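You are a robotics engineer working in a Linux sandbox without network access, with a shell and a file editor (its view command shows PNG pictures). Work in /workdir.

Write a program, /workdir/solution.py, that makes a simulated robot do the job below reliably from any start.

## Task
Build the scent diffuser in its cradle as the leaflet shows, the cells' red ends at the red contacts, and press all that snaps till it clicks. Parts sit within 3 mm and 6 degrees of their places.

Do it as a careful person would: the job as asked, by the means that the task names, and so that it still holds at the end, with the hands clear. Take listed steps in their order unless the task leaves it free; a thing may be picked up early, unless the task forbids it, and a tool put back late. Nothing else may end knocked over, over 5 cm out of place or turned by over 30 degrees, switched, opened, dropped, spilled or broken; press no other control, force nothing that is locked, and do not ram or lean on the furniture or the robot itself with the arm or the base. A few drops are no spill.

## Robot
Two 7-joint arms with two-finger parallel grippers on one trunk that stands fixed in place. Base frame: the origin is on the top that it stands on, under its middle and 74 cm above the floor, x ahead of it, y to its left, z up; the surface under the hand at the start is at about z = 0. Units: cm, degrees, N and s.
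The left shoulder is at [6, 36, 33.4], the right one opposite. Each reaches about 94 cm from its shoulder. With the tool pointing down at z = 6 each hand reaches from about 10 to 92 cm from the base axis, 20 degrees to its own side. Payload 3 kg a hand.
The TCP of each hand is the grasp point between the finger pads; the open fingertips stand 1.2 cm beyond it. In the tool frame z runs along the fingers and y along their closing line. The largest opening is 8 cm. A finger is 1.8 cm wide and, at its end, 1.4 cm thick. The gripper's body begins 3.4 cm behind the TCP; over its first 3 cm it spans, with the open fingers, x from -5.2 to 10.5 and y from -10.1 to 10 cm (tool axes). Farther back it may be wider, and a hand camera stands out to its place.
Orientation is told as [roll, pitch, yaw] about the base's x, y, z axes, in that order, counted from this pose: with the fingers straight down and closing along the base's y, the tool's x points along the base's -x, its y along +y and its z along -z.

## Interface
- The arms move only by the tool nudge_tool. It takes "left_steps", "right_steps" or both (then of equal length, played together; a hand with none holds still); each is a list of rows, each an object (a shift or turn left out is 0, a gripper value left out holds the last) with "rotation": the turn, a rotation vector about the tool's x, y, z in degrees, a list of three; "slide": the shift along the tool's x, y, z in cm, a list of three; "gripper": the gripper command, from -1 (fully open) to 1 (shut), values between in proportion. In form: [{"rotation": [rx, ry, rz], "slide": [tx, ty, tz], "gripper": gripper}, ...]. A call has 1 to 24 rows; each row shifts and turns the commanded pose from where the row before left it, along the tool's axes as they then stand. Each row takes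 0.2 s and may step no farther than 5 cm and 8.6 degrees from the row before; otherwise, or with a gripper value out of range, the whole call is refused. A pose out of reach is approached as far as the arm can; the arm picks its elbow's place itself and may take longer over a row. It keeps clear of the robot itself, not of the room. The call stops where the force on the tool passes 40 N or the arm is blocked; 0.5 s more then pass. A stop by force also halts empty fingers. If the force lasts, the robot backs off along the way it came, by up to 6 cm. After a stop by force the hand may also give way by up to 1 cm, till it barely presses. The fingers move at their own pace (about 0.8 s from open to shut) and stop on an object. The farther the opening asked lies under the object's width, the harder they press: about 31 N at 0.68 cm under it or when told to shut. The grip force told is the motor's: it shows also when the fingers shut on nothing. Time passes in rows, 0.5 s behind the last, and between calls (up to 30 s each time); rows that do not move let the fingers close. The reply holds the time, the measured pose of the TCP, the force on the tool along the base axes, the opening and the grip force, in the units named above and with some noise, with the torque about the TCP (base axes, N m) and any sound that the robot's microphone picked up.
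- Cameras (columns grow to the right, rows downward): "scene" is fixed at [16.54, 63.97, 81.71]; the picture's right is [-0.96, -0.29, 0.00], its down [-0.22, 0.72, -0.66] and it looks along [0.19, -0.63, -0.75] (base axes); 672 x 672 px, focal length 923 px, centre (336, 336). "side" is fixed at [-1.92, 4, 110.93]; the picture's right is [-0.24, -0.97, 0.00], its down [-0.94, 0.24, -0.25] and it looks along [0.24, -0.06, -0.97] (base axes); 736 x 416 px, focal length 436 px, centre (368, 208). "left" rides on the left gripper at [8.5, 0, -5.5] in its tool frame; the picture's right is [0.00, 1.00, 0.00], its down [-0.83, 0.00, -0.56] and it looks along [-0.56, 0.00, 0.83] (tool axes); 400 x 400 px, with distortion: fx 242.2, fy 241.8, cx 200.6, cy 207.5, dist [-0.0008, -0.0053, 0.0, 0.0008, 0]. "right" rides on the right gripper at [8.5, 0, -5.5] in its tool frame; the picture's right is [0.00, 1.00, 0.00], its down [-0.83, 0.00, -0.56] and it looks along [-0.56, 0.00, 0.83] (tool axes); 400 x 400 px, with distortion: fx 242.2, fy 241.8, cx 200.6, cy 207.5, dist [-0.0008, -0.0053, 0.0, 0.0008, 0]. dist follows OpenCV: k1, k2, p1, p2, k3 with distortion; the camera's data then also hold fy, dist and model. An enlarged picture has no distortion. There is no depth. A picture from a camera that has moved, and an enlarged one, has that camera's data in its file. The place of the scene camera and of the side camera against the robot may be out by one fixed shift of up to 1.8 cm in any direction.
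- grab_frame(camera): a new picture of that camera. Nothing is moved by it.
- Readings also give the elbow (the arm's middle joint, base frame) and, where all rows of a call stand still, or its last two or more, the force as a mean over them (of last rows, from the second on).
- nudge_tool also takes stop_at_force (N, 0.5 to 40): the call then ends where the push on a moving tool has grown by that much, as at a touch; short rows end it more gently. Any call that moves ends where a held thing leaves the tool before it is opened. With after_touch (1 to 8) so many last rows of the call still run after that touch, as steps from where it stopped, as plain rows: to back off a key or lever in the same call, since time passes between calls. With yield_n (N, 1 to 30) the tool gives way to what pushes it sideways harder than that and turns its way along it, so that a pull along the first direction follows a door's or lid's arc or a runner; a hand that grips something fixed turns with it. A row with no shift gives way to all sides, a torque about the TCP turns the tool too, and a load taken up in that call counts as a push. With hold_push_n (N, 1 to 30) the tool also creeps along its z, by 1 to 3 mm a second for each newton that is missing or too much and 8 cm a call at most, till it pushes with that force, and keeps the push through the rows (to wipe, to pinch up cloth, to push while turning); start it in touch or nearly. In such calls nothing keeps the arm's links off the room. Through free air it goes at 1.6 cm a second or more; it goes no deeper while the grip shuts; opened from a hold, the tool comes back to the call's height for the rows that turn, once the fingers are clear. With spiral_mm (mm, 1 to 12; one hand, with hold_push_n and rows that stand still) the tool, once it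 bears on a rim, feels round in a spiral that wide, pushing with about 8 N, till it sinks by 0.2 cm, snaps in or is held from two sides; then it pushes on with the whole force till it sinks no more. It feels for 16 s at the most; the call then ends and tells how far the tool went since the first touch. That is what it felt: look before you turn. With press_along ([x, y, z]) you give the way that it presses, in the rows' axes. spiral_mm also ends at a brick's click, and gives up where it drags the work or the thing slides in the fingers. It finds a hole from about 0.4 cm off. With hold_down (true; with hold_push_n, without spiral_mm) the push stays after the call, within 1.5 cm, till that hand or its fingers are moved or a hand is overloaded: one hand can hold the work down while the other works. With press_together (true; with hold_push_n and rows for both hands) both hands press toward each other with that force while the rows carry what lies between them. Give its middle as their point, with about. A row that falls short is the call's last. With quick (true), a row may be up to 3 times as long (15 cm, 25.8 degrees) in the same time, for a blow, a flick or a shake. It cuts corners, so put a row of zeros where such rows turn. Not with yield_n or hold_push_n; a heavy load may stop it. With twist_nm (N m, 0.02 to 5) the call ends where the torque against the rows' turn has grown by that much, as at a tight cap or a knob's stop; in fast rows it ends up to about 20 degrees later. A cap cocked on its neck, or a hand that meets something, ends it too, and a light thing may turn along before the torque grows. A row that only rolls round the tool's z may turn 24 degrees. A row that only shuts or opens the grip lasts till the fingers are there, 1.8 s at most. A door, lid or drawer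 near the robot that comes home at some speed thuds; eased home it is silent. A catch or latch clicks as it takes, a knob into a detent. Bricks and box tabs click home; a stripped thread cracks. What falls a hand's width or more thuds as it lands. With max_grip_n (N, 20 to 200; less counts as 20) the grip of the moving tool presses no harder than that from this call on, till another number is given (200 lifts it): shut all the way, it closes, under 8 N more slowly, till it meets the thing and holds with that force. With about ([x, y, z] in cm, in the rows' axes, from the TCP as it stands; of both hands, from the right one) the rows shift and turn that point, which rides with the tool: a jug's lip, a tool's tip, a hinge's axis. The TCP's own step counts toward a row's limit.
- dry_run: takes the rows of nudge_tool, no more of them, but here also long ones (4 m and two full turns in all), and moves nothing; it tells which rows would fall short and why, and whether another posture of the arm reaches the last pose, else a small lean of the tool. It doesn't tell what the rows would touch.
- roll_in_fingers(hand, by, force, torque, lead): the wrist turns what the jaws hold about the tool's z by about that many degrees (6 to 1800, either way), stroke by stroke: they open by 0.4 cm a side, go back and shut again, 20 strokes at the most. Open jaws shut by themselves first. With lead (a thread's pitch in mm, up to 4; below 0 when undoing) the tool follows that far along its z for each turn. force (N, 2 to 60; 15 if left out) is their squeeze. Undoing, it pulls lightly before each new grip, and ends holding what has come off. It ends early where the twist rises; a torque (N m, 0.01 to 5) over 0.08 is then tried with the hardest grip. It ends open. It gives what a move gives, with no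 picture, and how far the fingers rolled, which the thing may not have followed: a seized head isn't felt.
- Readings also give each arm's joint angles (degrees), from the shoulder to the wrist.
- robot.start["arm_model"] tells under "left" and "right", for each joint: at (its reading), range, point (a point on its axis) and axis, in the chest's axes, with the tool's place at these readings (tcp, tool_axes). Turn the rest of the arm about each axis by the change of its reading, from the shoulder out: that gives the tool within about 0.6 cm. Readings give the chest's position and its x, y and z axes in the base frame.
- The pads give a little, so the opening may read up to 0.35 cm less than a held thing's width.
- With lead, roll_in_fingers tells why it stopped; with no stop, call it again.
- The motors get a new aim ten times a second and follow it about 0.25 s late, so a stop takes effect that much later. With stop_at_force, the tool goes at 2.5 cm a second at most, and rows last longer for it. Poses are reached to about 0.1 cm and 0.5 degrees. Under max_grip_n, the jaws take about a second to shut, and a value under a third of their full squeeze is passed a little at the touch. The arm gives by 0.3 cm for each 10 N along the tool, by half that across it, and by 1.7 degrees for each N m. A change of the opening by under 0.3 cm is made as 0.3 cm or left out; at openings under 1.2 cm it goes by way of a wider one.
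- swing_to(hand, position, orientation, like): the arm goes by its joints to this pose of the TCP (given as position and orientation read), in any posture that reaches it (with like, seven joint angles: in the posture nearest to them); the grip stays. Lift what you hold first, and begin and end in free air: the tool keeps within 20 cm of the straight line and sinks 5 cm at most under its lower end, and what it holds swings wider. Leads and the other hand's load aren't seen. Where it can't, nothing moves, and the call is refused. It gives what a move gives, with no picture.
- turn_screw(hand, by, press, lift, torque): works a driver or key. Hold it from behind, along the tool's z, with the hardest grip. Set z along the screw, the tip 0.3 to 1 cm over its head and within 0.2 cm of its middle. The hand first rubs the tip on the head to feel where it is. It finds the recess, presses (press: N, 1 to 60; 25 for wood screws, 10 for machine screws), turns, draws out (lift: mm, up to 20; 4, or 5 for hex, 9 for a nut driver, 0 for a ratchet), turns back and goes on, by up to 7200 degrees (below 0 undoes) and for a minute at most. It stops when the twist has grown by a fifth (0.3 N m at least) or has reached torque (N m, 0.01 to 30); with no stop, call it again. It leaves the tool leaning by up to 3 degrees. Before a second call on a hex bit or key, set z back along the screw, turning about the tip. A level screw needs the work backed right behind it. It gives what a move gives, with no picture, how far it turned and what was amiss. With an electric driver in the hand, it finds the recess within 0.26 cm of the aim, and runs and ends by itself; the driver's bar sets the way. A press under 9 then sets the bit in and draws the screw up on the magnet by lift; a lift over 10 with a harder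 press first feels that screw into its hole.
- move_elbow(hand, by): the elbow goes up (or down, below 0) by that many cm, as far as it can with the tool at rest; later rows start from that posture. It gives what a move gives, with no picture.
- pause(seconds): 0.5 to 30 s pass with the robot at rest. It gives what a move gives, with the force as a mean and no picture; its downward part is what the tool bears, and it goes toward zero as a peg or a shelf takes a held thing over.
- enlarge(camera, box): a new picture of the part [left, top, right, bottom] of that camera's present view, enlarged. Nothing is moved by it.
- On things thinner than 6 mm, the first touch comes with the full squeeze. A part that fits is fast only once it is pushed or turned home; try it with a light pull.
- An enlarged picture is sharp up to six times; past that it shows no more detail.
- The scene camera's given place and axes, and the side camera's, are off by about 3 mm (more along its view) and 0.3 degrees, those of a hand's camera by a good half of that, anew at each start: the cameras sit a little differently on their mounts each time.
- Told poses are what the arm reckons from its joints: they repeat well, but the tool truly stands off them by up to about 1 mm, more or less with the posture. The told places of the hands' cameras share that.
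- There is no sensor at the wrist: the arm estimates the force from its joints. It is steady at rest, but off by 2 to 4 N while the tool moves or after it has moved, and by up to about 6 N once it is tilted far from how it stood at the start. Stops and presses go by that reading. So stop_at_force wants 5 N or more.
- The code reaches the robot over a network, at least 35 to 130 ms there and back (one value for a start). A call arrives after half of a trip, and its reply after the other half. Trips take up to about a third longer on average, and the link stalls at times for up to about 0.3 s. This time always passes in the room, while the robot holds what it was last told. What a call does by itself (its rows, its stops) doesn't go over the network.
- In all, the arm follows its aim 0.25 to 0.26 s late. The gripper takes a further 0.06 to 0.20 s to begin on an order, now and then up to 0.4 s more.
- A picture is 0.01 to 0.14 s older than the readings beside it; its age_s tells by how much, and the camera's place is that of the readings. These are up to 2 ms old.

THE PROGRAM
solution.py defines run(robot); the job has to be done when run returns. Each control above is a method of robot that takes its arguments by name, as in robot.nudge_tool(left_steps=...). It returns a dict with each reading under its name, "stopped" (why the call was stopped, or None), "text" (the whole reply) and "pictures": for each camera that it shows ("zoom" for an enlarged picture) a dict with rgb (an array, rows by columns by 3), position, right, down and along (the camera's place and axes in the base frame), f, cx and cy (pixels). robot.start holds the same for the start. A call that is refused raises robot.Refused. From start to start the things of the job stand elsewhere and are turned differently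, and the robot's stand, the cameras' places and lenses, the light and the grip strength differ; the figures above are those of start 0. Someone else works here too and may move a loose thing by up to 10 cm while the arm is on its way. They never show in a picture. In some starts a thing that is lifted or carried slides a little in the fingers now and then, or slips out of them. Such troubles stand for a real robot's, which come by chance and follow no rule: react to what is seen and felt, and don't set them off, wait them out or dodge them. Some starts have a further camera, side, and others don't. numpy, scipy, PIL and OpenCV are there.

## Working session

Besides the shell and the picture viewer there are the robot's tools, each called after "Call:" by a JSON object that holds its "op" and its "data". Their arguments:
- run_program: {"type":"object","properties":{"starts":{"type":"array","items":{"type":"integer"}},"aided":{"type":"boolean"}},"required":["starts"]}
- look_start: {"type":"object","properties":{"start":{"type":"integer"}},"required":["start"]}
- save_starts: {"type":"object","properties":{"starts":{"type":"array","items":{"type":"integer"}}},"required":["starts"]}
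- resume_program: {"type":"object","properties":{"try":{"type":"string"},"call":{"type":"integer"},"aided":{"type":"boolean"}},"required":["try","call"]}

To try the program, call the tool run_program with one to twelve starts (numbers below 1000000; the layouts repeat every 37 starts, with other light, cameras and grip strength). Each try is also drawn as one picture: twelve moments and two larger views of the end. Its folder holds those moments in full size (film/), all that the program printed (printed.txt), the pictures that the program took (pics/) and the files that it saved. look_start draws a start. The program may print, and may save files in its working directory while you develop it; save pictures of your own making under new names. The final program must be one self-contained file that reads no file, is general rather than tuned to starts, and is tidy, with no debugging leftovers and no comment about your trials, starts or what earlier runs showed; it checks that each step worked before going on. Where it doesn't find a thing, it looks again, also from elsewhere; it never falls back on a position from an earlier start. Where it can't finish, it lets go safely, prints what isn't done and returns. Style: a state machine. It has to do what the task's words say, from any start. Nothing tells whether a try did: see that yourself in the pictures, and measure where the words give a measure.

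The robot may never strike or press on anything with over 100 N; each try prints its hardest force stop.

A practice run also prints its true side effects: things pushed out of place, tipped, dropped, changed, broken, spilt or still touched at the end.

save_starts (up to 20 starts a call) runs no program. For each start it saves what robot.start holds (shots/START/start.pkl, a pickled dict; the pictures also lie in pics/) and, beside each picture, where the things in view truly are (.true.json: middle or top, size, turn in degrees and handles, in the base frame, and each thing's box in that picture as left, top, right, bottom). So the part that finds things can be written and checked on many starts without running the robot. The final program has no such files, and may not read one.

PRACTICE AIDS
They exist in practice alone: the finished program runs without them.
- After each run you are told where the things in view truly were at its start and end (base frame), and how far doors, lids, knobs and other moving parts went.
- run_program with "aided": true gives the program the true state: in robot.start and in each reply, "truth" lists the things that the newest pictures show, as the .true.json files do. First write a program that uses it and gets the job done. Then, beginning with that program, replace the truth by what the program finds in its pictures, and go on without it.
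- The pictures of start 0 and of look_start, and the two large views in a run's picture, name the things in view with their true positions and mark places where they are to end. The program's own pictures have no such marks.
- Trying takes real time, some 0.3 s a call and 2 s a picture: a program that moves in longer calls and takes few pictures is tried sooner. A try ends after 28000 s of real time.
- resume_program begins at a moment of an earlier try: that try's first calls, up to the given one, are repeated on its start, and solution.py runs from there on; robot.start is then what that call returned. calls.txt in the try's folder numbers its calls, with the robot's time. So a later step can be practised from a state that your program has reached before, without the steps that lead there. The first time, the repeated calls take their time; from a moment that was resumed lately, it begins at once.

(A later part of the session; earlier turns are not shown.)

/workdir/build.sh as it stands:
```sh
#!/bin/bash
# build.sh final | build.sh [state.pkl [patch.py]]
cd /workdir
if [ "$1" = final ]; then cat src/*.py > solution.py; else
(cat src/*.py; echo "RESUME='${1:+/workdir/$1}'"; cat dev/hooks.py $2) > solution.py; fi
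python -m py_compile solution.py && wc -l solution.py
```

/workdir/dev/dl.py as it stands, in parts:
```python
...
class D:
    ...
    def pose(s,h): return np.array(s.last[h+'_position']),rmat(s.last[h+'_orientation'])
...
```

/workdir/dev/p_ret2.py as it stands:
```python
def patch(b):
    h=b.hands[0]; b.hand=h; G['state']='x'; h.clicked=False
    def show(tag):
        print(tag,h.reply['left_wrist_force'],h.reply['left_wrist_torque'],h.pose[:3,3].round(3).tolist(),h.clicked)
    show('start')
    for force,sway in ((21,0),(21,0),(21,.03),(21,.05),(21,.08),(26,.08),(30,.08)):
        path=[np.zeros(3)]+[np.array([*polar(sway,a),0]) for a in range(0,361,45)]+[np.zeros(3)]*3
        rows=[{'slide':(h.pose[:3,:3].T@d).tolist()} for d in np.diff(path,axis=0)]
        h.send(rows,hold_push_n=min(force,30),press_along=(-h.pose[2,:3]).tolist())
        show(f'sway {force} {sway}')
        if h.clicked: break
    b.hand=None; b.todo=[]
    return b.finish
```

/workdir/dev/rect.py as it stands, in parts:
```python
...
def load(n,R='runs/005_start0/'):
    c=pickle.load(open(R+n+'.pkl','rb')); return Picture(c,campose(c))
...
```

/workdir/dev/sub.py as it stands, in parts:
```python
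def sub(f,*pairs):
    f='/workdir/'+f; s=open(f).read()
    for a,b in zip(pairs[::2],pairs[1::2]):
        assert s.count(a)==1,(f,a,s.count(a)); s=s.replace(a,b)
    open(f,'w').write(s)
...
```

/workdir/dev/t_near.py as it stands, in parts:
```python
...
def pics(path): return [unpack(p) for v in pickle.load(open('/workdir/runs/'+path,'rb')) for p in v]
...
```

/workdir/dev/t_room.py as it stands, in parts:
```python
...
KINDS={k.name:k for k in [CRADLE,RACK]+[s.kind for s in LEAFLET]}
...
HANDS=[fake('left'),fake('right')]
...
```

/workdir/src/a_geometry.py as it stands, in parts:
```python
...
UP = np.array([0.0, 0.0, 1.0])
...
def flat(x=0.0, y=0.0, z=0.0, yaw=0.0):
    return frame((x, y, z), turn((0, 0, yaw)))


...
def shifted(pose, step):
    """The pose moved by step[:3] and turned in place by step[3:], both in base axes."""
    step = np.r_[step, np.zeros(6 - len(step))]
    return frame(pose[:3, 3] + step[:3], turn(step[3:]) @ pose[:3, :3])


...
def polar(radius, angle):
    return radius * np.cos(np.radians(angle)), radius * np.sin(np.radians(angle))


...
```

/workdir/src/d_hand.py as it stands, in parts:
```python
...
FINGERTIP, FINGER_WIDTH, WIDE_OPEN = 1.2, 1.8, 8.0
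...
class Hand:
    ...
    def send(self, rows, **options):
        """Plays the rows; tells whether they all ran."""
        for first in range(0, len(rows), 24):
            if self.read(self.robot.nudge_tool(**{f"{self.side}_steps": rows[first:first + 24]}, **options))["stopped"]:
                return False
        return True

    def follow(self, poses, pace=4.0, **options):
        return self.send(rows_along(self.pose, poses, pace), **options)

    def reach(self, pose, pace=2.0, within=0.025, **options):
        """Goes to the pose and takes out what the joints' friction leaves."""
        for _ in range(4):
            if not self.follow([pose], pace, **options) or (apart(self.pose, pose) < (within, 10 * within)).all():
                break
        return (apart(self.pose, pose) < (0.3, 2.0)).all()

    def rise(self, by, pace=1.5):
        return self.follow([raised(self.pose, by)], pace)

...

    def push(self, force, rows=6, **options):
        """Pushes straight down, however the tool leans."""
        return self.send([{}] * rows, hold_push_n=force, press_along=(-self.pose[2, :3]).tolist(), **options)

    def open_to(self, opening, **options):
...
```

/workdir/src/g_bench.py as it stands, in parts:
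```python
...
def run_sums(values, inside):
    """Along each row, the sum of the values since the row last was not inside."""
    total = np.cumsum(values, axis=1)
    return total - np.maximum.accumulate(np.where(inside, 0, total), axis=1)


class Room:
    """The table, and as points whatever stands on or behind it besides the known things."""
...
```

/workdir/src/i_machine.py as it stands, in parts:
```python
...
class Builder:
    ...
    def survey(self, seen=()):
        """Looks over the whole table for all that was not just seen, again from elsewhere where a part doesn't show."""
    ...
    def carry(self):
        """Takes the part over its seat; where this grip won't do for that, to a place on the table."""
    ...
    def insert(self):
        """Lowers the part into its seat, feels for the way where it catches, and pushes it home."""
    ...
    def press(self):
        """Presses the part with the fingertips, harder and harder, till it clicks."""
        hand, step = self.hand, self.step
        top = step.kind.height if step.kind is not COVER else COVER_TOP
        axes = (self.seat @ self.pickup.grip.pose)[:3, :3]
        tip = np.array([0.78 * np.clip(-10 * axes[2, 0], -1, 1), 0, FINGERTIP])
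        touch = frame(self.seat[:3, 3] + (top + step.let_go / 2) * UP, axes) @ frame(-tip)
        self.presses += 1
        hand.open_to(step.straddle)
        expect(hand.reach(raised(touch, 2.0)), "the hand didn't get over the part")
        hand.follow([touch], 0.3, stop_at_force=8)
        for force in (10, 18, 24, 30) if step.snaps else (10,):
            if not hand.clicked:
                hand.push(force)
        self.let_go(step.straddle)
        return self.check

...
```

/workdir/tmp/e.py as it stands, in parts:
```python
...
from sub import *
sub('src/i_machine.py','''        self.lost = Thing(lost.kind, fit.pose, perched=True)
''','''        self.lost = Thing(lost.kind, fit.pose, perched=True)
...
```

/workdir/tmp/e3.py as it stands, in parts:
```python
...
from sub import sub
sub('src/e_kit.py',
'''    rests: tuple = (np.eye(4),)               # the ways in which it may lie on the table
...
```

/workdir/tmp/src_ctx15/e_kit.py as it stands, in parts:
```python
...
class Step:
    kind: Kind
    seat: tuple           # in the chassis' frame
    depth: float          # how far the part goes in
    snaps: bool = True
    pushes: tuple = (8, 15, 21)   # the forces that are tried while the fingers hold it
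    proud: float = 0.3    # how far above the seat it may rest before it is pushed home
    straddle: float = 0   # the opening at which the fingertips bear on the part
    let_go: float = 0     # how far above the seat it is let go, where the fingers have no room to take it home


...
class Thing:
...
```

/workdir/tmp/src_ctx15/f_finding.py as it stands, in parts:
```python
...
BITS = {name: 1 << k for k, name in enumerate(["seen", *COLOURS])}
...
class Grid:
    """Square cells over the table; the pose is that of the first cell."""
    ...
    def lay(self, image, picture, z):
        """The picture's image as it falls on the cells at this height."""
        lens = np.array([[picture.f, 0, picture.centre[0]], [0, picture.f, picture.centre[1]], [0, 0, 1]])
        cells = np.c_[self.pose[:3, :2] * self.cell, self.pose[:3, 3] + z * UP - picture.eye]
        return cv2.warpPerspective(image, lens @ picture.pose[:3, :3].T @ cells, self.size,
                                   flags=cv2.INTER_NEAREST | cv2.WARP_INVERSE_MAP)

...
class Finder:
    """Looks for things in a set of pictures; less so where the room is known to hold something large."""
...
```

Call:
{"op": "resume_program", "data": {"try": "067_start4024", "call": 395}}

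```text
start 4024: the program ran to its end; ended at 549 s after 7 calls; force stops 0; side effects: df keeper0 is still touched; picture: runs/069_start4024/film.png
truly, at the start (base frame, cm): diffuser chassis middle [33.1, 49.1, 1.6], turned 36.0 degrees; small fan middle [16.8, 2.4, 0.5], turned 179.0 degrees; circuit board middle [39.6, 33.5, 1.4], turned -103.0 degrees; filter pad middle [13.2, -25.2, 0.5], turned -117.0 degrees; scented tube bundle middle [27.5, -25.1, 3.4], turned 118.0 degrees; fan retainer middle [60.2, 35.0, 0.5], turned 139.0 degrees; fan retainer middle [38.8, 17.5, 0.5], turned 81.0 degrees; battery cell middle [40.2, 11.8, 0.7], turned -169.0 degrees; battery cell middle [35.6, 26.9, 0.7], turned 147.0 degrees; diffuser cover middle [17.2, -10.0, 1.7], turned 147.0 degrees; battery hatch middle [19.4, 32.8, 0.8], turned -39.0 degrees; speed knob middle [36.8, -7.7, 0.8], turned 176.0 degrees; green key cap middle [34.4, 18.7, 0.6], turned 168.0 degrees; red key cap middle [33.2, 13.9, 0.6], turned 121.0 degrees; turret cup middle [32.7, -1.7, 1.7], turned -94.0 degrees; clear sleeve middle [49.5, -26.6, 2.8], turned -155.0 degrees
truly, at the end (base frame, cm): diffuser chassis middle [24.5, 8.9, 2.1], turned -90.0 degrees; small fan middle [24.6, 3.4, 2.6], turned -90.0 degrees; circuit board middle [39.6, 33.5, 1.4], turned -103.0 degrees; fan retainer middle [23.0, 5.0, 3.6], turned 0.0 degrees; fan retainer middle [26.1, 1.8, 3.6], turned 81.0 degrees; battery cell middle [40.2, 11.8, 0.7], turned -169.0 degrees; battery cell middle [35.6, 26.9, 0.7], turned 147.0 degrees; diffuser cover middle [17.2, -10.0, 1.7], turned 147.0 degrees; battery hatch middle [19.4, 32.8, 0.8], turned -39.0 degrees; speed knob middle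 [36.8, -7.7, 0.8], turned 176.0 degrees; green key cap middle [34.4, 18.7, 0.6], turned 168.0 degrees; red key cap middle [33.2, 13.9, 0.6], turned 121.0 degrees; turret cup middle [32.7, -1.7, 1.7], turned -94.0 degrees; clear sleeve middle [49.5, -26.6, 2.8], turned -155.0 degrees; vent cap middle [36.5, -13.9, 1.0], turned -112.0 degrees; leaflet middle [61.4, 9.9, 13.3], turned -90.0 degrees
start [-3.6, 4.6, 21.3] [0.13, 0.08, -0.07] [22.95, 5.04, 4.81] False
sway 21 0 [-3.6, 4.4, 21.1] [0.14, 0.08, -0.07] [22.95, 5.04, 4.81] False
sway 21 0 [-3.4, 4.5, 21.1] [0.13, 0.09, -0.08] [22.95, 5.04, 4.81] False
sway 21 0.03 [-3.7, 4.6, 21.3] [0.14, 0.08, -0.08] [22.95, 5.03, 4.81] False
sway 21 0.05 [-3.4, 4.5, 20.8] [0.15, 0.12, -0.06] [22.95, 5.03, 4.8] False
sway 21 0.08 [-3.2, 4.5, 20.9] [0.13, 0.14, -0.05] [22.95, 5.01, 4.76] False
sway 26 0.08 [-5.2, 5.9, 25.7] [0.05, 0.03, -0.13] [22.96, 4.98, 4.58] True
The diffuser is built.
```

Call:
{"op": "resume_program", "data": {"try": "067_start4024", "call": 408}}

```text
start 4024: the program ran to its end; ended at 571 s after 8 calls; force stops 0; side effects: df keeper0 is still touched; picture: runs/070_start4024/film.png
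truly, at the start (base frame, cm): diffuser chassis middle [33.1, 49.1, 1.6], turned 36.0 degrees; small fan middle [16.8, 2.4, 0.5], turned 179.0 degrees; circuit board middle [39.6, 33.5, 1.4], turned -103.0 degrees; filter pad middle [13.2, -25.2, 0.5], turned -117.0 degrees; scented tube bundle middle [27.5, -25.1, 3.4], turned 118.0 degrees; fan retainer middle [60.2, 35.0, 0.5], turned 139.0 degrees; fan retainer middle [38.8, 17.5, 0.5], turned 81.0 degrees; battery cell middle [40.2, 11.8, 0.7], turned -169.0 degrees; battery cell middle [35.6, 26.9, 0.7], turned 147.0 degrees; diffuser cover middle [17.2, -10.0, 1.7], turned 147.0 degrees; battery hatch middle [19.4, 32.8, 0.8], turned -39.0 degrees; speed knob middle [36.8, -7.7, 0.8], turned 176.0 degrees; green key cap middle [34.4, 18.7, 0.6], turned 168.0 degrees; red key cap middle [33.2, 13.9, 0.6], turned 121.0 degrees; turret cup middle [32.7, -1.7, 1.7], turned -94.0 degrees; clear sleeve middle [49.5, -26.6, 2.8], turned -155.0 degrees
truly, at the end (base frame, cm): diffuser chassis middle [24.5, 8.9, 2.1], turned -90.0 degrees; small fan middle [24.5, 3.4, 2.6], turned -90.0 degrees; circuit board middle [39.6, 33.5, 1.4], turned -103.0 degrees; fan retainer middle [23.0, 5.0, 3.6], turned 0.0 degrees; fan retainer middle [26.1, 1.8, 3.6], turned 81.0 degrees; battery cell middle [40.2, 11.8, 0.7], turned -169.0 degrees; battery cell middle [35.6, 26.9, 0.7], turned 147.0 degrees; diffuser cover middle [17.2, -10.0, 1.7], turned 147.0 degrees; battery hatch middle [19.4, 32.8, 0.8], turned -39.0 degrees; speed knob middle [36.8, -7.7, 0.8], turned 176.0 degrees; green key cap middle [34.4, 18.7, 0.6], turned 168.0 degrees; red key cap middle [33.2, 13.9, 0.6], turned 121.0 degrees; turret cup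 middle [32.7, -1.7, 1.7], turned -94.0 degrees; clear sleeve middle [49.5, -26.6, 2.8], turned -155.0 degrees; vent cap middle [36.5, -13.9, 1.0], turned -112.0 degrees; leaflet middle [61.4, 9.9, 13.3], turned -90.0 degrees
start [-3.0, 2.2, 23.4] [0.0, 0.22, 0.03] [22.79, 5.29, 5.43] False
sway 21 0 [-3.2, 2.0, 23.3] [-0.01, 0.23, 0.04] [22.8, 5.29, 5.43] False
sway 21 0 [-2.5, 1.5, 19.4] [-0.01, 0.22, 0.03] [22.8, 5.29, 5.44] False
sway 21 0.03 [-2.9, 0.6, 19.4] [0.06, 0.17, 0.04] [22.8, 5.29, 5.44] False
sway 21 0.05 [-3.9, 1.3, 23.8] [0.09, 0.15, 0.02] [22.8, 5.29, 5.43] False
sway 21 0.08 [-3.1, 0.4, 20.3] [0.07, 0.16, 0.03] [22.8, 5.29, 5.44] False
sway 26 0.08 [-4.6, 2.2, 24.9] [0.01, 0.16, 0.06] [22.8, 5.29, 5.43] False
sway 30 0.08 [-1.8, 5.2, 29.6] [0.05, -0.01, 0.04] [22.79, 5.27, 5.41] False
The diffuser is built.
```

Call:
{"op": "resume_program", "data": {"try": "067_start4006", "call": 221}}

```text
start 4006: the program ran to its end; ended at 218 s after 5 calls; force stops 0; side effects: df keeper0 is still touched; picture: runs/071_start4006/film.png
truly, at the start (base frame, cm): diffuser chassis middle [19.3, 5.2, 1.6], turned -55.0 degrees; small fan middle [46.7, 16.3, 0.5], turned -97.0 degrees; circuit board middle [49.5, 6.2, 1.4], turned -125.0 degrees; filter pad middle [50.4, -44.9, 0.5], turned 61.0 degrees; scented tube bundle middle [43.3, -58.2, 3.4], turned 96.0 degrees; fan retainer middle [19.0, -19.7, 0.5], turned -44.0 degrees; fan retainer middle [53.9, -35.6, 0.5], turned -157.0 degrees; battery cell middle [34.7, -7.9, 0.7], turned -118.0 degrees; battery cell middle [41.8, -4.3, 0.7], turned -6.0 degrees; diffuser cover middle [23.3, -56.2, 1.7], turned 126.0 degrees; battery hatch middle [37.3, -21.7, 0.8], turned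 -167.0 degrees; speed knob middle [48.8, -61.3, 0.8], turned 2.0 degrees; green key cap middle [20.2, -28.5, 0.6], turned 106.0 degrees; red key cap middle [27.2, -40.1, 0.6], turned -6.0 degrees; turret cup middle [29.6, -74.4, 1.7], turned 123.0 degrees; clear sleeve middle [50.0, -21.4, 2.8], turned -89.0 degrees
truly, at the end (base frame, cm): diffuser chassis middle [29.6, -26.0, 2.2], turned -90.0 degrees; small fan middle [29.6, -31.5, 2.6], turned 0.0 degrees; circuit board middle [49.5, 6.2, 1.4], turned -125.0 degrees; filter pad middle [50.4, -44.9, 0.5], turned 61.0 degrees; scented tube bundle middle [43.3, -58.2, 3.4], turned 96.0 degrees; fan retainer middle [31.2, -33.2, 3.6], turned -59.0 degrees; fan retainer middle [53.9, -35.6, 0.5], turned -157.0 degrees; battery cell middle [34.7, -7.9, 0.7], turned -118.0 degrees; battery cell middle [41.8, -4.3, 0.7], turned -6.0 degrees; diffuser cover middle [23.3, -56.2, 1.7], turned 126.0 degrees; battery hatch middle [37.3, -21.7, 0.8], turned -167.0 degrees; speed knob middle [48.8, -61.3, 0.8], turned 2.0 degrees; green key cap middle [20.2, -28.5, 0.6], turned 106.0 degrees; red key cap middle [27.2, -40.1, 0.6], turned -6.0 degrees; turret cup middle [29.6, -74.4, 1.7], turned 123.0 degrees; clear sleeve middle [50.0, -21.4, 2.8], turned -89.0 degrees
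start [-4.4, 8.9, 21.3] [0.06, -0.13, 0.0] [31.17, -33.21, 4.77] False
sway 21 0 [-4.5, 9.1, 21.5] [0.1, -0.12, 0.0] [31.17, -33.21, 4.77] False
sway 21 0 [-4.1, 8.2, 19.6] [0.07, -0.14, 0.0] [31.17, -33.21, 4.77] False
sway 21 0.03 [-4.5, 9.2, 21.5] [0.07, -0.12, 0.01] [31.17, -33.22, 4.76] False
sway 21 0.05 [-5.6, 10.4, 20.8] [0.05, -0.08, 0.03] [31.14, -33.18, 4.62] True
The diffuser is built.
```

```bash
cd /workdir && sed -i 's/for force,sway in .*/for force,sway in ((24,.15),(27,.15),(30,.15),(30,.2),(30,.3)):/' dev/p_ret2.py && ./build.sh runs/067_start4024/state_351.pkl dev/p_ret2.py
```

```text
2570 solution.py
```

Call:
{"op": "resume_program", "data": {"try": "067_start4024", "call": 408}}

```text
start 4024: the program ran to its end; ended at 565 s after 6 calls; force stops 0; side effects: df keeper0 is still touched; picture: runs/072_start4024/film.png
truly, at the start (base frame, cm): diffuser chassis middle [33.1, 49.1, 1.6], turned 36.0 degrees; small fan middle [16.8, 2.4, 0.5], turned 179.0 degrees; circuit board middle [39.6, 33.5, 1.4], turned -103.0 degrees; filter pad middle [13.2, -25.2, 0.5], turned -117.0 degrees; scented tube bundle middle [27.5, -25.1, 3.4], turned 118.0 degrees; fan retainer middle [60.2, 35.0, 0.5], turned 139.0 degrees; fan retainer middle [38.8, 17.5, 0.5], turned 81.0 degrees; battery cell middle [40.2, 11.8, 0.7], turned -169.0 degrees; battery cell middle [35.6, 26.9, 0.7], turned 147.0 degrees; diffuser cover middle [17.2, -10.0, 1.7], turned 147.0 degrees; battery hatch middle [19.4, 32.8, 0.8], turned -39.0 degrees; speed knob middle [36.8, -7.7, 0.8], turned 176.0 degrees; green key cap middle [34.4, 18.7, 0.6], turned 168.0 degrees; red key cap middle [33.2, 13.9, 0.6], turned 121.0 degrees; turret cup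 middle [32.7, -1.7, 1.7], turned -94.0 degrees; clear sleeve middle [49.5, -26.6, 2.8], turned -155.0 degrees
truly, at the end (base frame, cm): diffuser chassis middle [24.5, 8.9, 2.1], turned -90.0 degrees; small fan middle [24.5, 3.4, 2.6], turned -90.0 degrees; circuit board middle [39.6, 33.5, 1.4], turned -103.0 degrees; fan retainer middle [23.0, 5.0, 3.6], turned 1.0 degrees; fan retainer middle [26.1, 1.8, 3.6], turned 81.0 degrees; battery cell middle [40.2, 11.8, 0.7], turned -169.0 degrees; battery cell middle [35.6, 26.9, 0.7], turned 147.0 degrees; diffuser cover middle [17.2, -10.0, 1.7], turned 147.0 degrees; battery hatch middle [19.4, 32.8, 0.8], turned -39.0 degrees; speed knob middle [36.8, -7.7, 0.8], turned 176.0 degrees; green key cap middle [34.4, 18.7, 0.6], turned 168.0 degrees; red key cap middle [33.2, 13.9, 0.6], turned 121.0 degrees; turret cup middle [32.7, -1.7, 1.7], turned -94.0 degrees; clear sleeve middle [49.5, -26.6, 2.8], turned -155.0 degrees; vent cap middle [36.5, -13.9, 1.0], turned -112.0 degrees; leaflet middle [61.4, 9.9, 13.3], turned -90.0 degrees
start [-3.0, 2.2, 23.4] [0.0, 0.22, 0.03] [22.79, 5.29, 5.43] False
sway 24 0.15 [-3.7, 2.4, 23.7] [-0.07, 0.22, 0.07] [22.8, 5.27, 5.43] False
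sway 27 0.15 [-4.8, 3.8, 26.6] [-0.08, 0.2, 0.04] [22.8, 5.27, 5.42] False
sway 30 0.15 [-6.3, 4.3, 31.5] [-0.04, 0.07, 0.06] [22.8, 5.26, 5.42] False
sway 30 0.2 [-5.9, 3.6, 32.3] [0.0, 0.13, 0.02] [22.8, 5.26, 5.42] False
sway 30 0.3 [-6.7, 2.9, 28.2] [0.03, 0.07, -0.07] [22.8, 5.27, 5.42] False
The diffuser is built.
```

Call:
{"op": "resume_program", "data": {"try": "067_start4024", "call": 395}}

```text
start 4024: the program ran to its end; ended at 534 s after 2 calls; force stops 0; side effects: df keeper0 is still touched; picture: runs/073_start4024/film.png
truly, at the start (base frame, cm): diffuser chassis middle [33.1, 49.1, 1.6], turned 36.0 degrees; small fan middle [16.8, 2.4, 0.5], turned 179.0 degrees; circuit board middle [39.6, 33.5, 1.4], turned -103.0 degrees; filter pad middle [13.2, -25.2, 0.5], turned -117.0 degrees; scented tube bundle middle [27.5, -25.1, 3.4], turned 118.0 degrees; fan retainer middle [60.2, 35.0, 0.5], turned 139.0 degrees; fan retainer middle [38.8, 17.5, 0.5], turned 81.0 degrees; battery cell middle [40.2, 11.8, 0.7], turned -169.0 degrees; battery cell middle [35.6, 26.9, 0.7], turned 147.0 degrees; diffuser cover middle [17.2, -10.0, 1.7], turned 147.0 degrees; battery hatch middle [19.4, 32.8, 0.8], turned -39.0 degrees; speed knob middle [36.8, -7.7, 0.8], turned 176.0 degrees; green key cap middle [34.4, 18.7, 0.6], turned 168.0 degrees; red key cap middle [33.2, 13.9, 0.6], turned 121.0 degrees; turret cup middle [32.7, -1.7, 1.7], turned -94.0 degrees; clear sleeve middle [49.5, -26.6, 2.8], turned -155.0 degrees
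truly, at the end (base frame, cm): diffuser chassis middle [24.5, 8.9, 2.1], turned -90.0 degrees; small fan middle [24.6, 3.4, 2.6], turned -90.0 degrees; circuit board middle [39.6, 33.5, 1.4], turned -103.0 degrees; fan retainer middle [23.0, 5.0, 3.6], turned 0.0 degrees; fan retainer middle [26.1, 1.8, 3.6], turned 81.0 degrees; battery cell middle [40.2, 11.8, 0.7], turned -169.0 degrees; battery cell middle [35.6, 26.9, 0.7], turned 147.0 degrees; diffuser cover middle [17.2, -10.0, 1.7], turned 147.0 degrees; battery hatch middle [19.4, 32.8, 0.8], turned -39.0 degrees; speed knob middle [36.8, -7.7, 0.8], turned 176.0 degrees; green key cap middle [34.4, 18.7, 0.6], turned 168.0 degrees; red key cap middle [33.2, 13.9, 0.6], turned 121.0 degrees; turret cup middle [32.7, -1.7, 1.7], turned -94.0 degrees; clear sleeve middle [49.5, -26.6, 2.8], turned -155.0 degrees; vent cap middle [36.5, -13.9, 1.0], turned -112.0 degrees; leaflet middle [61.4, 9.9, 13.3], turned -90.0 degrees
start [-3.6, 4.6, 21.3] [0.13, 0.08, -0.07] [22.95, 5.04, 4.81] False
sway 24 0.15 [-3.5, 5.1, 21.4] [0.06, 0.13, -0.08] [22.95, 4.99, 4.59] True
The diffuser is built.
```

```bash
cd /workdir && python dev/snaps.py 049 05 06 2>/dev/null | awk 'NF>6' | cut -c1-220 | tail -45; grep -n "def button_shape" -A8 src/b_shapes.py; sed -n 1,40p src/d_hand.py
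```

```text
tart1002 reta:17<21 reta:10<14 cell:7<11 cell:9<16p cove:14<22 hatc:14<20 cap:<2 cap:10<18 knob:10<12 cup:14<20 slee:15<21 cap:16<20
tart1004 reta:7<14 reta:15<23 cell:7<13 cell:-0<5p cove:14<19 hatc:14<20 cap:<-1 cap:8<16 knob:15<21 cup:7<12 slee:1<6 cap:8<14
tart1009 reta:15<21 reta:32<-1p cell:<7 cell:6<17p cove:10<14 hatc:8<15 cap:3<8 cap:9<15 knob:9<15 cup:15<20 slee:14<21 cap:14<21
tart1019 reta:7<16 reta:14<21 cell:-0<8 cell:<5p cove:7<14 hatc:18<25p
tart1020 reta:9<14 reta:20<24p cell:8<12 cell:-2<5p cove:13<15 hatc:7<13 cap:6<14 cap:9<16 knob:-0<8 cup:10<15 slee:8<15 cap:8<14
tart1025 reta:16<21 reta:15<22 cell:-1<4 cell:<8p cove:15<20 hatc:8<14 cap:0<6 cap:1<8 knob:14<20 cup:10<14 slee:7<14 cap:14<22
tart1027 reta:18<24p reta:11<12 cell:7<16 cell:9<19p cove:8<16 hatc:16<21 cap:8<14 cap:9<15 knob:16<21 cup:14<21 slee:9<14 cap:14<21
tart1033 reta:15<22 reta:15<21 cell:8<16 cell:6<16p cove:15<19 hatc:8<14 cap:9<16 cap:-0<7 knob:8<25 cup:14<20 slee:14<22 cap:13<20
start112 reta:9<15 reta:16<22 cell:8<14 cell:8<19p cove:7<11 hatc:8<14 cap:-1<10 cap:8<12 knob:8<15 cup:12<21 slee:14<20 cap:16<20
start131 reta:10<18p reta:16<20 cell:8<14 cell:10<17p cove:14<19 hatc:8<14 cap:7<16 cap:7<15 knob:18<24p cup:16<20 slee:14<23 cap:7<14
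start135 reta:14<20 reta:14<21 cell:0<5 cell:6<18p cove:15<23 hatc:14<21 cap:8<15 cap:7<15 knob:15<22 cup:14<21 slee:19<24 cap:14<20
start153 reta:-4<8 reta:9<17 cell:8<16 cell:10<19p cove:14<21 hatc:16<20 cap:-2<9 cap:-2<9 knob:15<21 cup:14<19 slee:16<20 cap:14<20
107:def button_shape(radius, height, bore):
108-    return socketed(bore, [(radius, 0), (radius, height - 0.125), (radius - 0.125, height)])
109-
110-
111-def filter_shape():
112-    return Shape(0.12).lathe([(0, 0), (1.85, 0), (1.97, 0.12), (1.97, 0.78), (1.85, 0.9), (0, 0.9)], rims=(2, 3, 4))
113-
114-
115-def squashed_filter_shape(opening, bulge):

# ----------------------------------------------------------------------------
# One arm with its gripper and camera
# ----------------------------------------------------------------------------

CAMERA_MOUNT = frame((8.5, 0, -5.5), turn((0, -34.216, 0)) @ turn((0, 0, 90)))
FINGERTIP, FINGER_WIDTH, WIDE_OPEN = 1.2, 1.8, 8.0
FINGER_EDGES = [((0.872, 0.913, -0.499), (0.826, 0.924, 0.999)), ((0.85, 0.785, -0.501), (-0.85, 0.786, -0.492)),
                ((0.738, 0.101, 1.107), (0.748, 0.8, 1.122)), ((-0.858, 0.05, -0.481), (-0.865, 0.699, -0.495))]
CAMERA_BOX = np.array([(3.0, -2.2, -9.5), (10.6, 2.2, -4.5)])
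FINGERS, PALM = slice(0, 6), slice(6, 11)  # among the hand's boxes
WRIST_LENGTH, WRIST_OFFSET = 20.7, 8.8
WRIST_SWEEP = np.array([[(-15, -8, -27), (15, 8, -14.7)], [(-8, -15, -27), (8, 15, -14.7)]])   # at any roll
FREE_AIR = 32.0                             # above all that stands on the table
EASY_POSTURE = (-32, 0, 135, 0, 77, 0)      # the joints after the first, with the tool pointing down


def finger_edges(opening):
    shape = Shape(0.05)
    for side, ends in itertools.product(SIDES, FINGER_EDGES):
        shape.line(*[(x, side * (opening / 2 + y), z) for x, y, z in ends], margin=0.08)
    return shape


def hand_shape(opening):
    """The gripper as boxes in the tool frame."""
    shape, gap = Shape(), opening / 2
    for side in SIDES:
        shape.block(both(FINGER_WIDTH / 2), (side * gap, side * (gap + 1.45)), (-0.6, FINGERTIP))
        shape.block(both(1.0), (side * (gap + 0.8), side * (gap + 2.1)), (-1.8, -0.6))
        shape.block(both(1.1), (side * (gap + 1.2), side * (gap + 2.65)), (-3.4, -1.8))
    shape.block(both(2.2), both(10.3), (-4.2, -3.4)).block(both(3.2), both(10.3), (-10.5, -4.2))
    shape.block((-5.2, -3.0), both(2.2), (-9.6, -5.4)).block(both(6.0), both(6.0), (-28.0, -10.5))
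    return shape


@cache
def hand_boxes(opening):
    return np.array(hand_shape(opening).boxes + [CAMERA_BOX])
```

```bash
cd /workdir && cat > dev/p_ret3.py <<'EOF'
def patch(b):
    h=b.hands[0]; b.hand=h; G['state']='x'; h.clicked=False
    def show(tag):
        print(tag,h.reply['left_wrist_force'],h.reply['left_wrist_torque'],h.pose[:3,3].round(3).tolist(),h.clicked)
    show('start'); p0=h.pose.copy(); print(p0.round(2)); print('edges',[carry(p0,(x,0,1.2)).round(2) for x in (-.9,-.78,.78,.9)])
    ex=p0[:3,0]*(1,1,0); ex/=np.linalg.norm(ex)
    for dx in (.25,-.25,.45,-.45):
        h.rise(.8,.3); h.reach(shifted(p0,ex*dx+.6*UP)); h.follow([shifted(p0,ex*dx)],.15,stop_at_force=8); show(f'touch {dx}')
        for force in (10,18,24,27):
            if not h.clicked: h.push(force); show(f'  push {force}')
        if h.clicked: break
    b.hand=None; b.todo=[]
    return b.finish
EOF
./build.sh runs/067_start4024/state_351.pkl dev/p_ret3.py
```

```text
2570 solution.py
```

Call:
{"op": "resume_program", "data": {"try": "067_start4024", "call": 408}}

```text
start 4024: the program ran to its end; ended at 588 s after 30 calls; force stops 0; side effects: df keeper0 is still touched; picture: runs/074_start4024/film.png
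truly, at the start (base frame, cm): diffuser chassis middle [33.1, 49.1, 1.6], turned 36.0 degrees; small fan middle [16.8, 2.4, 0.5], turned 179.0 degrees; circuit board middle [39.6, 33.5, 1.4], turned -103.0 degrees; filter pad middle [13.2, -25.2, 0.5], turned -117.0 degrees; scented tube bundle middle [27.5, -25.1, 3.4], turned 118.0 degrees; fan retainer middle [60.2, 35.0, 0.5], turned 139.0 degrees; fan retainer middle [38.8, 17.5, 0.5], turned 81.0 degrees; battery cell middle [40.2, 11.8, 0.7], turned -169.0 degrees; battery cell middle [35.6, 26.9, 0.7], turned 147.0 degrees; diffuser cover middle [17.2, -10.0, 1.7], turned 147.0 degrees; battery hatch middle [19.4, 32.8, 0.8], turned -39.0 degrees; speed knob middle [36.8, -7.7, 0.8], turned 176.0 degrees; green key cap middle [34.4, 18.7, 0.6], turned 168.0 degrees; red key cap middle [33.2, 13.9, 0.6], turned 121.0 degrees; turret cup middle [32.7, -1.7, 1.7], turned -94.0 degrees; clear sleeve middle [49.5, -26.6, 2.8], turned -155.0 degrees
truly, at the end (base frame, cm): diffuser chassis middle [24.5, 9.0, 2.1], turned -90.0 degrees; small fan middle [24.5, 3.5, 2.6], turned -90.0 degrees; circuit board middle [39.6, 33.5, 1.4], turned -103.0 degrees; fan retainer middle [22.9, 5.1, 3.6], turned 5.0 degrees; fan retainer middle [26.1, 1.9, 3.6], turned 81.0 degrees; battery cell middle [40.2, 11.8, 0.7], turned -169.0 degrees; battery cell middle [35.6, 26.9, 0.7], turned 147.0 degrees; diffuser cover middle [17.2, -10.0, 1.7], turned 147.0 degrees; battery hatch middle [19.4, 32.8, 0.8], turned -39.0 degrees; speed knob middle [36.8, -7.7, 0.8], turned 176.0 degrees; green key cap middle [34.4, 18.7, 0.6], turned 168.0 degrees; red key cap middle [33.2, 13.9, 0.6], turned 121.0 degrees; turret cup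 middle [32.7, -1.7, 1.7], turned -94.0 degrees; clear sleeve middle [49.5, -26.6, 2.8], turned -155.0 degrees; vent cap middle [36.5, -13.9, 1.0], turned -112.0 degrees; leaflet middle [61.4, 9.9, 13.3], turned -90.0 degrees
start [-3.0, 2.2, 23.4] [0.0, 0.22, 0.03] [22.79, 5.29, 5.43] False
[[-0.48  0.87 -0.13 22.79]
 [ 0.84  0.5   0.21  5.29]
 [ 0.25 -0.01 -0.97  5.43]
 [ 0.    0.    0.    1.  ]]
edges [array([23.07,  4.79,  4.04]), array([23.01,  4.89,  4.07]), array([22.26,  6.2 ,  4.46]), array([22.2 ,  6.3 ,  4.49])]
touch 0.25 [-1.3, -0.5, 1.5] [0.01, -0.12, -0.05] [22.68, 5.38, 5.57] False
  push 10 [-2.9, -1.1, 10.8] [-0.04, -0.18, -0.04] [22.7, 5.38, 5.51] False
  push 18 [-4.3, -0.1, 18.6] [-0.1, -0.19, 0.0] [22.74, 5.33, 5.4] False
  push 24 [-6.3, 1.8, 27.0] [-0.15, -0.21, -0.04] [22.76, 5.31, 5.38] False
  push 27 [-5.4, 1.2, 26.2] [-0.13, -0.23, -0.02] [22.79, 5.29, 5.38] False
touch -0.25 [0.8, -1.5, 1.0] [0.11, 0.14, -0.02] [22.92, 5.08, 5.51] False
  push 10 [-1.5, -1.6, 10.5] [0.08, 0.04, -0.03] [22.98, 5.0, 5.41] False
  push 18 [-2.8, 0.0, 18.4] [0.1, 0.05, 0.0] [23.0, 4.95, 5.32] False
  push 24 [-1.6, 0.6, 25.1] [0.08, 0.0, 0.0] [23.01, 4.93, 5.3] False
  push 27 [-2.1, 1.1, 28.7] [0.13, -0.01, -0.02] [23.0, 4.92, 5.29] False
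touch 0.45 [-0.2, -2.1, 1.5] [0.1, 0.01, -0.04] [22.49, 5.62, 5.55] False
  push 10 [-1.6, 0.5, 11.9] [0.07, 0.03, -0.05] [22.54, 5.58, 5.51] False
  push 18 [-3.0, 0.0, 19.2] [0.04, 0.01, -0.07] [22.57, 5.58, 5.52] False
  push 24 [-3.3, 1.1, 23.6] [0.06, -0.02, 0.01] [22.56, 5.58, 5.39] True
The diffuser is built.
```

```bash
cd /workdir && cp -r src tmp/src_ctx16 && grep -n "\.push(" src/*.py && cat dev/sub.py && python - <<'EOF'
import sys; sys.path.insert(0,'dev')
from sub import sub
sub('src/d_hand.py','''    def push(self, force, rows=6, **options):
        """Pushes straight down, however the tool leans."""
        return self.send([{}] * rows, hold_push_n=force, press_along=(-self.pose[2, :3]).tolist(), **options)
''','''    def push(self, force, **options):
        """Pushes straight down, however the tool leans. A hard push circles a little, so that nothing sticks."""
        rows = [{}] * 6
        if force > HARD_PUSH:
            circle = [(0, 0, 0), *((*polar(0.12, angle), 0) for angle in range(0, 361, 45)), (0, 0, 0)]
            rows[3:3] = [{"slide": slide.tolist()} for slide in np.diff(circle, axis=0) @ self.pose[:3, :3]]
        return self.send(rows, hold_push_n=force, press_along=(-self.pose[2, :3]).tolist(), **options)
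''','''FREE_AIR = 32.0                             # above all that stands on the table
''','''FREE_AIR = 32.0                             # above all that stands on the table
HARD_PUSH = 22.0
''')
sub('src/e_kit.py','''    pushes: tuple = (8, 15, 21)   # the forces''','''    pushes: tuple = (8, 15, 21, 24, 28)   # the forces''')
sub('src/i_machine.py','''        tip = np.array([0.78 * np.clip(-10 * axes[2, 0], -1, 1), 0, FINGERTIP])
''','''        tip = np.array([np.clip(-10 * axes[2, 0], -1, 1), 0, FINGERTIP])   # leaning fingers bear on their lower edge
''')
EOF
cat dev/t_28.py; sed -n 1,60p dev/t_room.py
```

```text
src/i_machine.py:449:        hand.push(4)
src/i_machine.py:507:                    hand.push(force, **options)
src/i_machine.py:511:                    hand.push(force)
src/i_machine.py:528:                hand.push(force)
def sub(f,*pairs):
    f='/workdir/'+f; s=open(f).read()
    for a,b in zip(pairs[::2],pairs[1::2]):
        assert s.count(a)==1,(f,a,s.count(a)); s=s.replace(a,b)
    open(f,'w').write(s)
def between(f,a,b):
    s=open('/workdir/'+f).read(); i=s.index(a); return s[i:s.index(b,i)]
from t_near import *
np.set_printoptions(precision=1,suppress=True,linewidth=200)
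B,todo=state('067_start4024/state_262.pkl')
for t in ALL[28]:
    if t['name'] in('stock box','leaflet'): print({k:v for k,v in t.items() if k not in('box','handles')})
P=B.room.points; P=P[(P[:,1]>25)&(P[:,1]<50)&(P[:,0]>55)]
for z in (1,4,8,12,16,20,24): 
    Q=P[P[:,2]==z]; print(z,[round(float(Q[abs(Q[:,1]-y)<1][:,0].min(initial=99)),1) for y in range(26,50,2)])
ims=[]
for p in pics('067_start4024/survey.pkl'):
    u=p.project(np.array([[65,35,4.]]))[0][0]
    if p.shows(u[None],5)[0]: ims.append(cv2.resize(np.clip(p.rgb[:,:,::-1]*1.3,0,255).astype(np.uint8),(400,400)))
im=cv2.resize(plot(B,5)[100:400,300:600],(400,400))
cv2.imwrite('/workdir/tmp/v.png',np.hstack(ims[:2]+[im]))
from tr import *
import time
from types import SimpleNamespace as NS
KINDS={k.name:k for k in [CRADLE,RACK]+[s.kind for s in LEAFLET]}
def fake(side):
    h=Hand.__new__(Hand); h.side=side; h.outward=1 if side=='left' else -1; h.shoulder=np.array([6,36*h.outward,33.4]); h.roll_middle=-45*h.outward; h.shunned=[]; h.opening=8
    h.pose=h.pose_at(38,65*h.outward,44); return h
HANDS=[fake('left'),fake('right')]
def bench_of(s):
    found=[Thing(KINDS[n],p) for n,p in pickle.load(open((sorted(glob.glob(f'/workdir/runs/*_start{s}/found0.pkl')) or [f'/workdir/tmp/found_{s}.pkl'])[-1],'rb'))]
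    F=Finder(sum(survey(s),[]),Grid(flat(-8,-100),(90,180),.25)); b=Bench(); b.room=Room(F,found,HANDS)
    b.loose=[t for t in found if t.kind not in(CRADLE,RACK)]; b.fixtures=[t for t in found if t.kind is RACK]
    c=[t for t in found if t.kind is CRADLE][0]; b.work=flat(*c.pose[:2,3],.6,wrapped(heading(c.pose[:3,0])+90,180)-90); return b
def plot(b,k=3):
    im=np.zeros((125*k,240*k,3),np.uint8); px=lambda P:(np.c_[(125-P[:,1])*k,(105-P[:,0])*k]).astype(int)
    for u in px(b.room.grid.places(*np.nonzero(b.room.bare))): cv2.circle(im,tuple(u),1,(60,40,30),-1)
    P=b.room.points[np.argsort(b.room.points[:,2])]; C=cv2.applyColorMap(np.clip(P[:,2:]*8,0,255).astype(np.uint8),cv2.COLORMAP_JET)[:,0]
    for u,c in zip(px(P),C): cv2.circle(im,tuple(u),1,c.tolist(),-1)
    for t in b.loose+b.fixtures+b.placed(): cv2.polylines(im,[cv2.convexHull(px(t.points()).astype(np.int32))],True,(255,255,255))
    return im
if __name__=='__main__':
    ims=[]
    for s in STARTS[:9]:
        t0=time.time(); b=bench_of(s); print(s,len(b.room.points),round(heading(b.room.grid.pose[:3,0])),round(heading(b.work[:3,0])+90),f'{time.time()-t0:.1f}s'); ims.append(plot(b)); pickle.dump((b.room.__dict__),open(f'/workdir/tmp/room_{s}.pkl','wb'))
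    mont(ims,3,640)
```

```bash
cd /workdir && ./build.sh && cat dev/t_near.py | head -30; cat > dev/t_28b.py <<'EOF'
from t_near import *
np.set_printoptions(precision=1,suppress=True,linewidth=250)
found=[Thing(KINDS[n],p) for n,p in pickle.load(open('/workdir/runs/067_start4024/found0.pkl','rb'))]
F=Finder(pics('067_start4024/survey.pkl'),Grid(flat(-8,-100),(90,180),.25))
_h=Room.heights
def h(self,solid):
    behind = run_sums(solid, solid) * self.grid.cell
    brown = np.sum([self.grid.lay(bits & BITS["orange"], picture, 0) > 0 for picture, bits in zip(self.finder.pictures, self.finder.bits)], axis=0)
    H=_h(self,solid)
    im=np.dstack([solid*120,(brown>0)*200,(solid&(behind<2))*255]).astype(np.uint8)
    im2=cv2.applyColorMap(np.clip(H*8,0,255).astype(np.uint8),cv2.COLORMAP_JET)
    cv2.imwrite('/workdir/tmp/v.png',cv2.resize(np.vstack([np.rot90(i[:,-70:])[:,::-1] for i in (im,im2)]),None,fx=3,fy=3,interpolation=0))
    return H
Room.heights=h
R=Room(F,found,HANDS)
for t in ALL[28]:
    if t['name'] in('stock box','leaflet'): print({k:v for k,v in t.items() if k not in('box','handles')})
P=R.points; P=P[(P[:,1]>25)&(P[:,1]<50)&(P[:,0]>55)]
for z in (1,4,8,12,16,20,24): 
    Q=P[P[:,2]==z]; print(z,[round(float(Q[abs(Q[:,1]-y)<1][:,0].min(initial=99)),1) for y in range(26,50,2)])
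EOF
cd dev && python t_28b.py
```

```text
2562 solution.py
from t_room import *
import pickle
def unpack(d): return Picture(dict(d,rgb=cv2.imdecode(d["rgb"],1)),d["pose"],(hand_shape(d["opening"]),d["tool"]))
def state(path):
    D=pickle.load(open('/workdir/runs/'+path,'rb')); L=lambda ts:[Thing(KINDS[n],p) for n,p in ts]; B=Bench()
    B.work,B.loose,B.fixtures,B.built=D['work'],L(D['loose']),L(D['fixtures']),L(D['built'])
    R=B.room=Room.__new__(Room); R.grid=Grid.__new__(Grid); R.grid.pose,R.grid.cell,R.grid.size,R.bare,R.points=D['room']; R.open=R.bare; B.first_room=R
    return B,LEAFLET[17-D['todo']:]
def pics(path): return [unpack(p) for v in pickle.load(open('/workdir/runs/'+path,'rb')) for p in v]
if __name__=='__main__':
    B,todo=state('060_start3022/state_451.pkl'); sl=B.all_of(SLEEVE)[0]; print(carry(sl.pose,(0,0,3.4)))
    for k in (1,2):
        P=pics(f'060_start3022/survey{k}.pkl'); F=Finder(P,Grid(flat(-10,-105),(95,195),.25),B.first_room)
        print([(round(s,2),p[:2,3]) for s,p in F.guesses(RETAINER,6)])
        t=F.examine(RETAINER,1,flat(42.3,-8.9)); print(t.rating,t.pose[:3,3],overlap(t,sl))
    D=pickle.load(open('/workdir/runs/060_start3022/perch_451.pkl','rb')); Q=[unpack(p) for p in D['pics']]
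    F=Finder(Q,Grid(flat(29,-25),(30,30),.25)); print([(round(s,2),p[:2,3]) for s,p in F.guesses(RETAINER,4)])
    t=F.examine(RETAINER,1,flat(42.3,-8.9)); print(t.rating,t.pose[:3,3],overlap(t,sl))
    ims=[]
    for p in P+Q:
        u=p.project(np.array([[42.3,-8.9,.6]]))[0][0]
        if p.shows(u[None],20)[0]:
            r=int(3*p.f/np.linalg.norm(p.eye-(42.3,-8.9,0))); ims.append(cv2.resize(cv2.getRectSubPix(np.clip(p.rgb[:,:,::-1]*1.3,0,255).astype(np.uint8),(2*r,2*r),tuple(map(float,u))),(160,160)))
    cv2.imwrite('/workdir/tmp/v.png',np.hstack(ims))
1 [70.0, 70.0, 70.0, 72.0, 72.0, 72.0, 64.5, 64.5, 64.5, 70.5, 64.5, 64.5]
4 [68.0, 68.0, 56.5, 72.0, 72.0, 72.0, 65.5, 65.5, 65.5, 70.5, 65.5, 65.5]
8 [56.0, 56.5, 60.0, 72.0, 72.0, 72.0, 67.5, 67.5, 65.5, 70.5, 65.5, 65.5]
12 [58.5, 56.5, 60.0, 72.0, 72.0, 72.0, 69.5, 69.5, 65.5, 70.5, 65.5, 65.5]
16 [58.5, 59.0, 60.0, 72.0, 72.0, 72.0, 71.5, 71.5, 65.5, 70.5, 65.5, 65.5]
20 [60.0, 60.0, 60.0, 72.0, 72.0, 72.0, 72.0, 72.0, 65.5, 70.5, 65.5, 65.5]
24 [62.0, 62.0, 62.0, 72.0, 72.0, 72.0, 72.0, 72.0, 65.5, 70.5, 65.5, 65.5]
```

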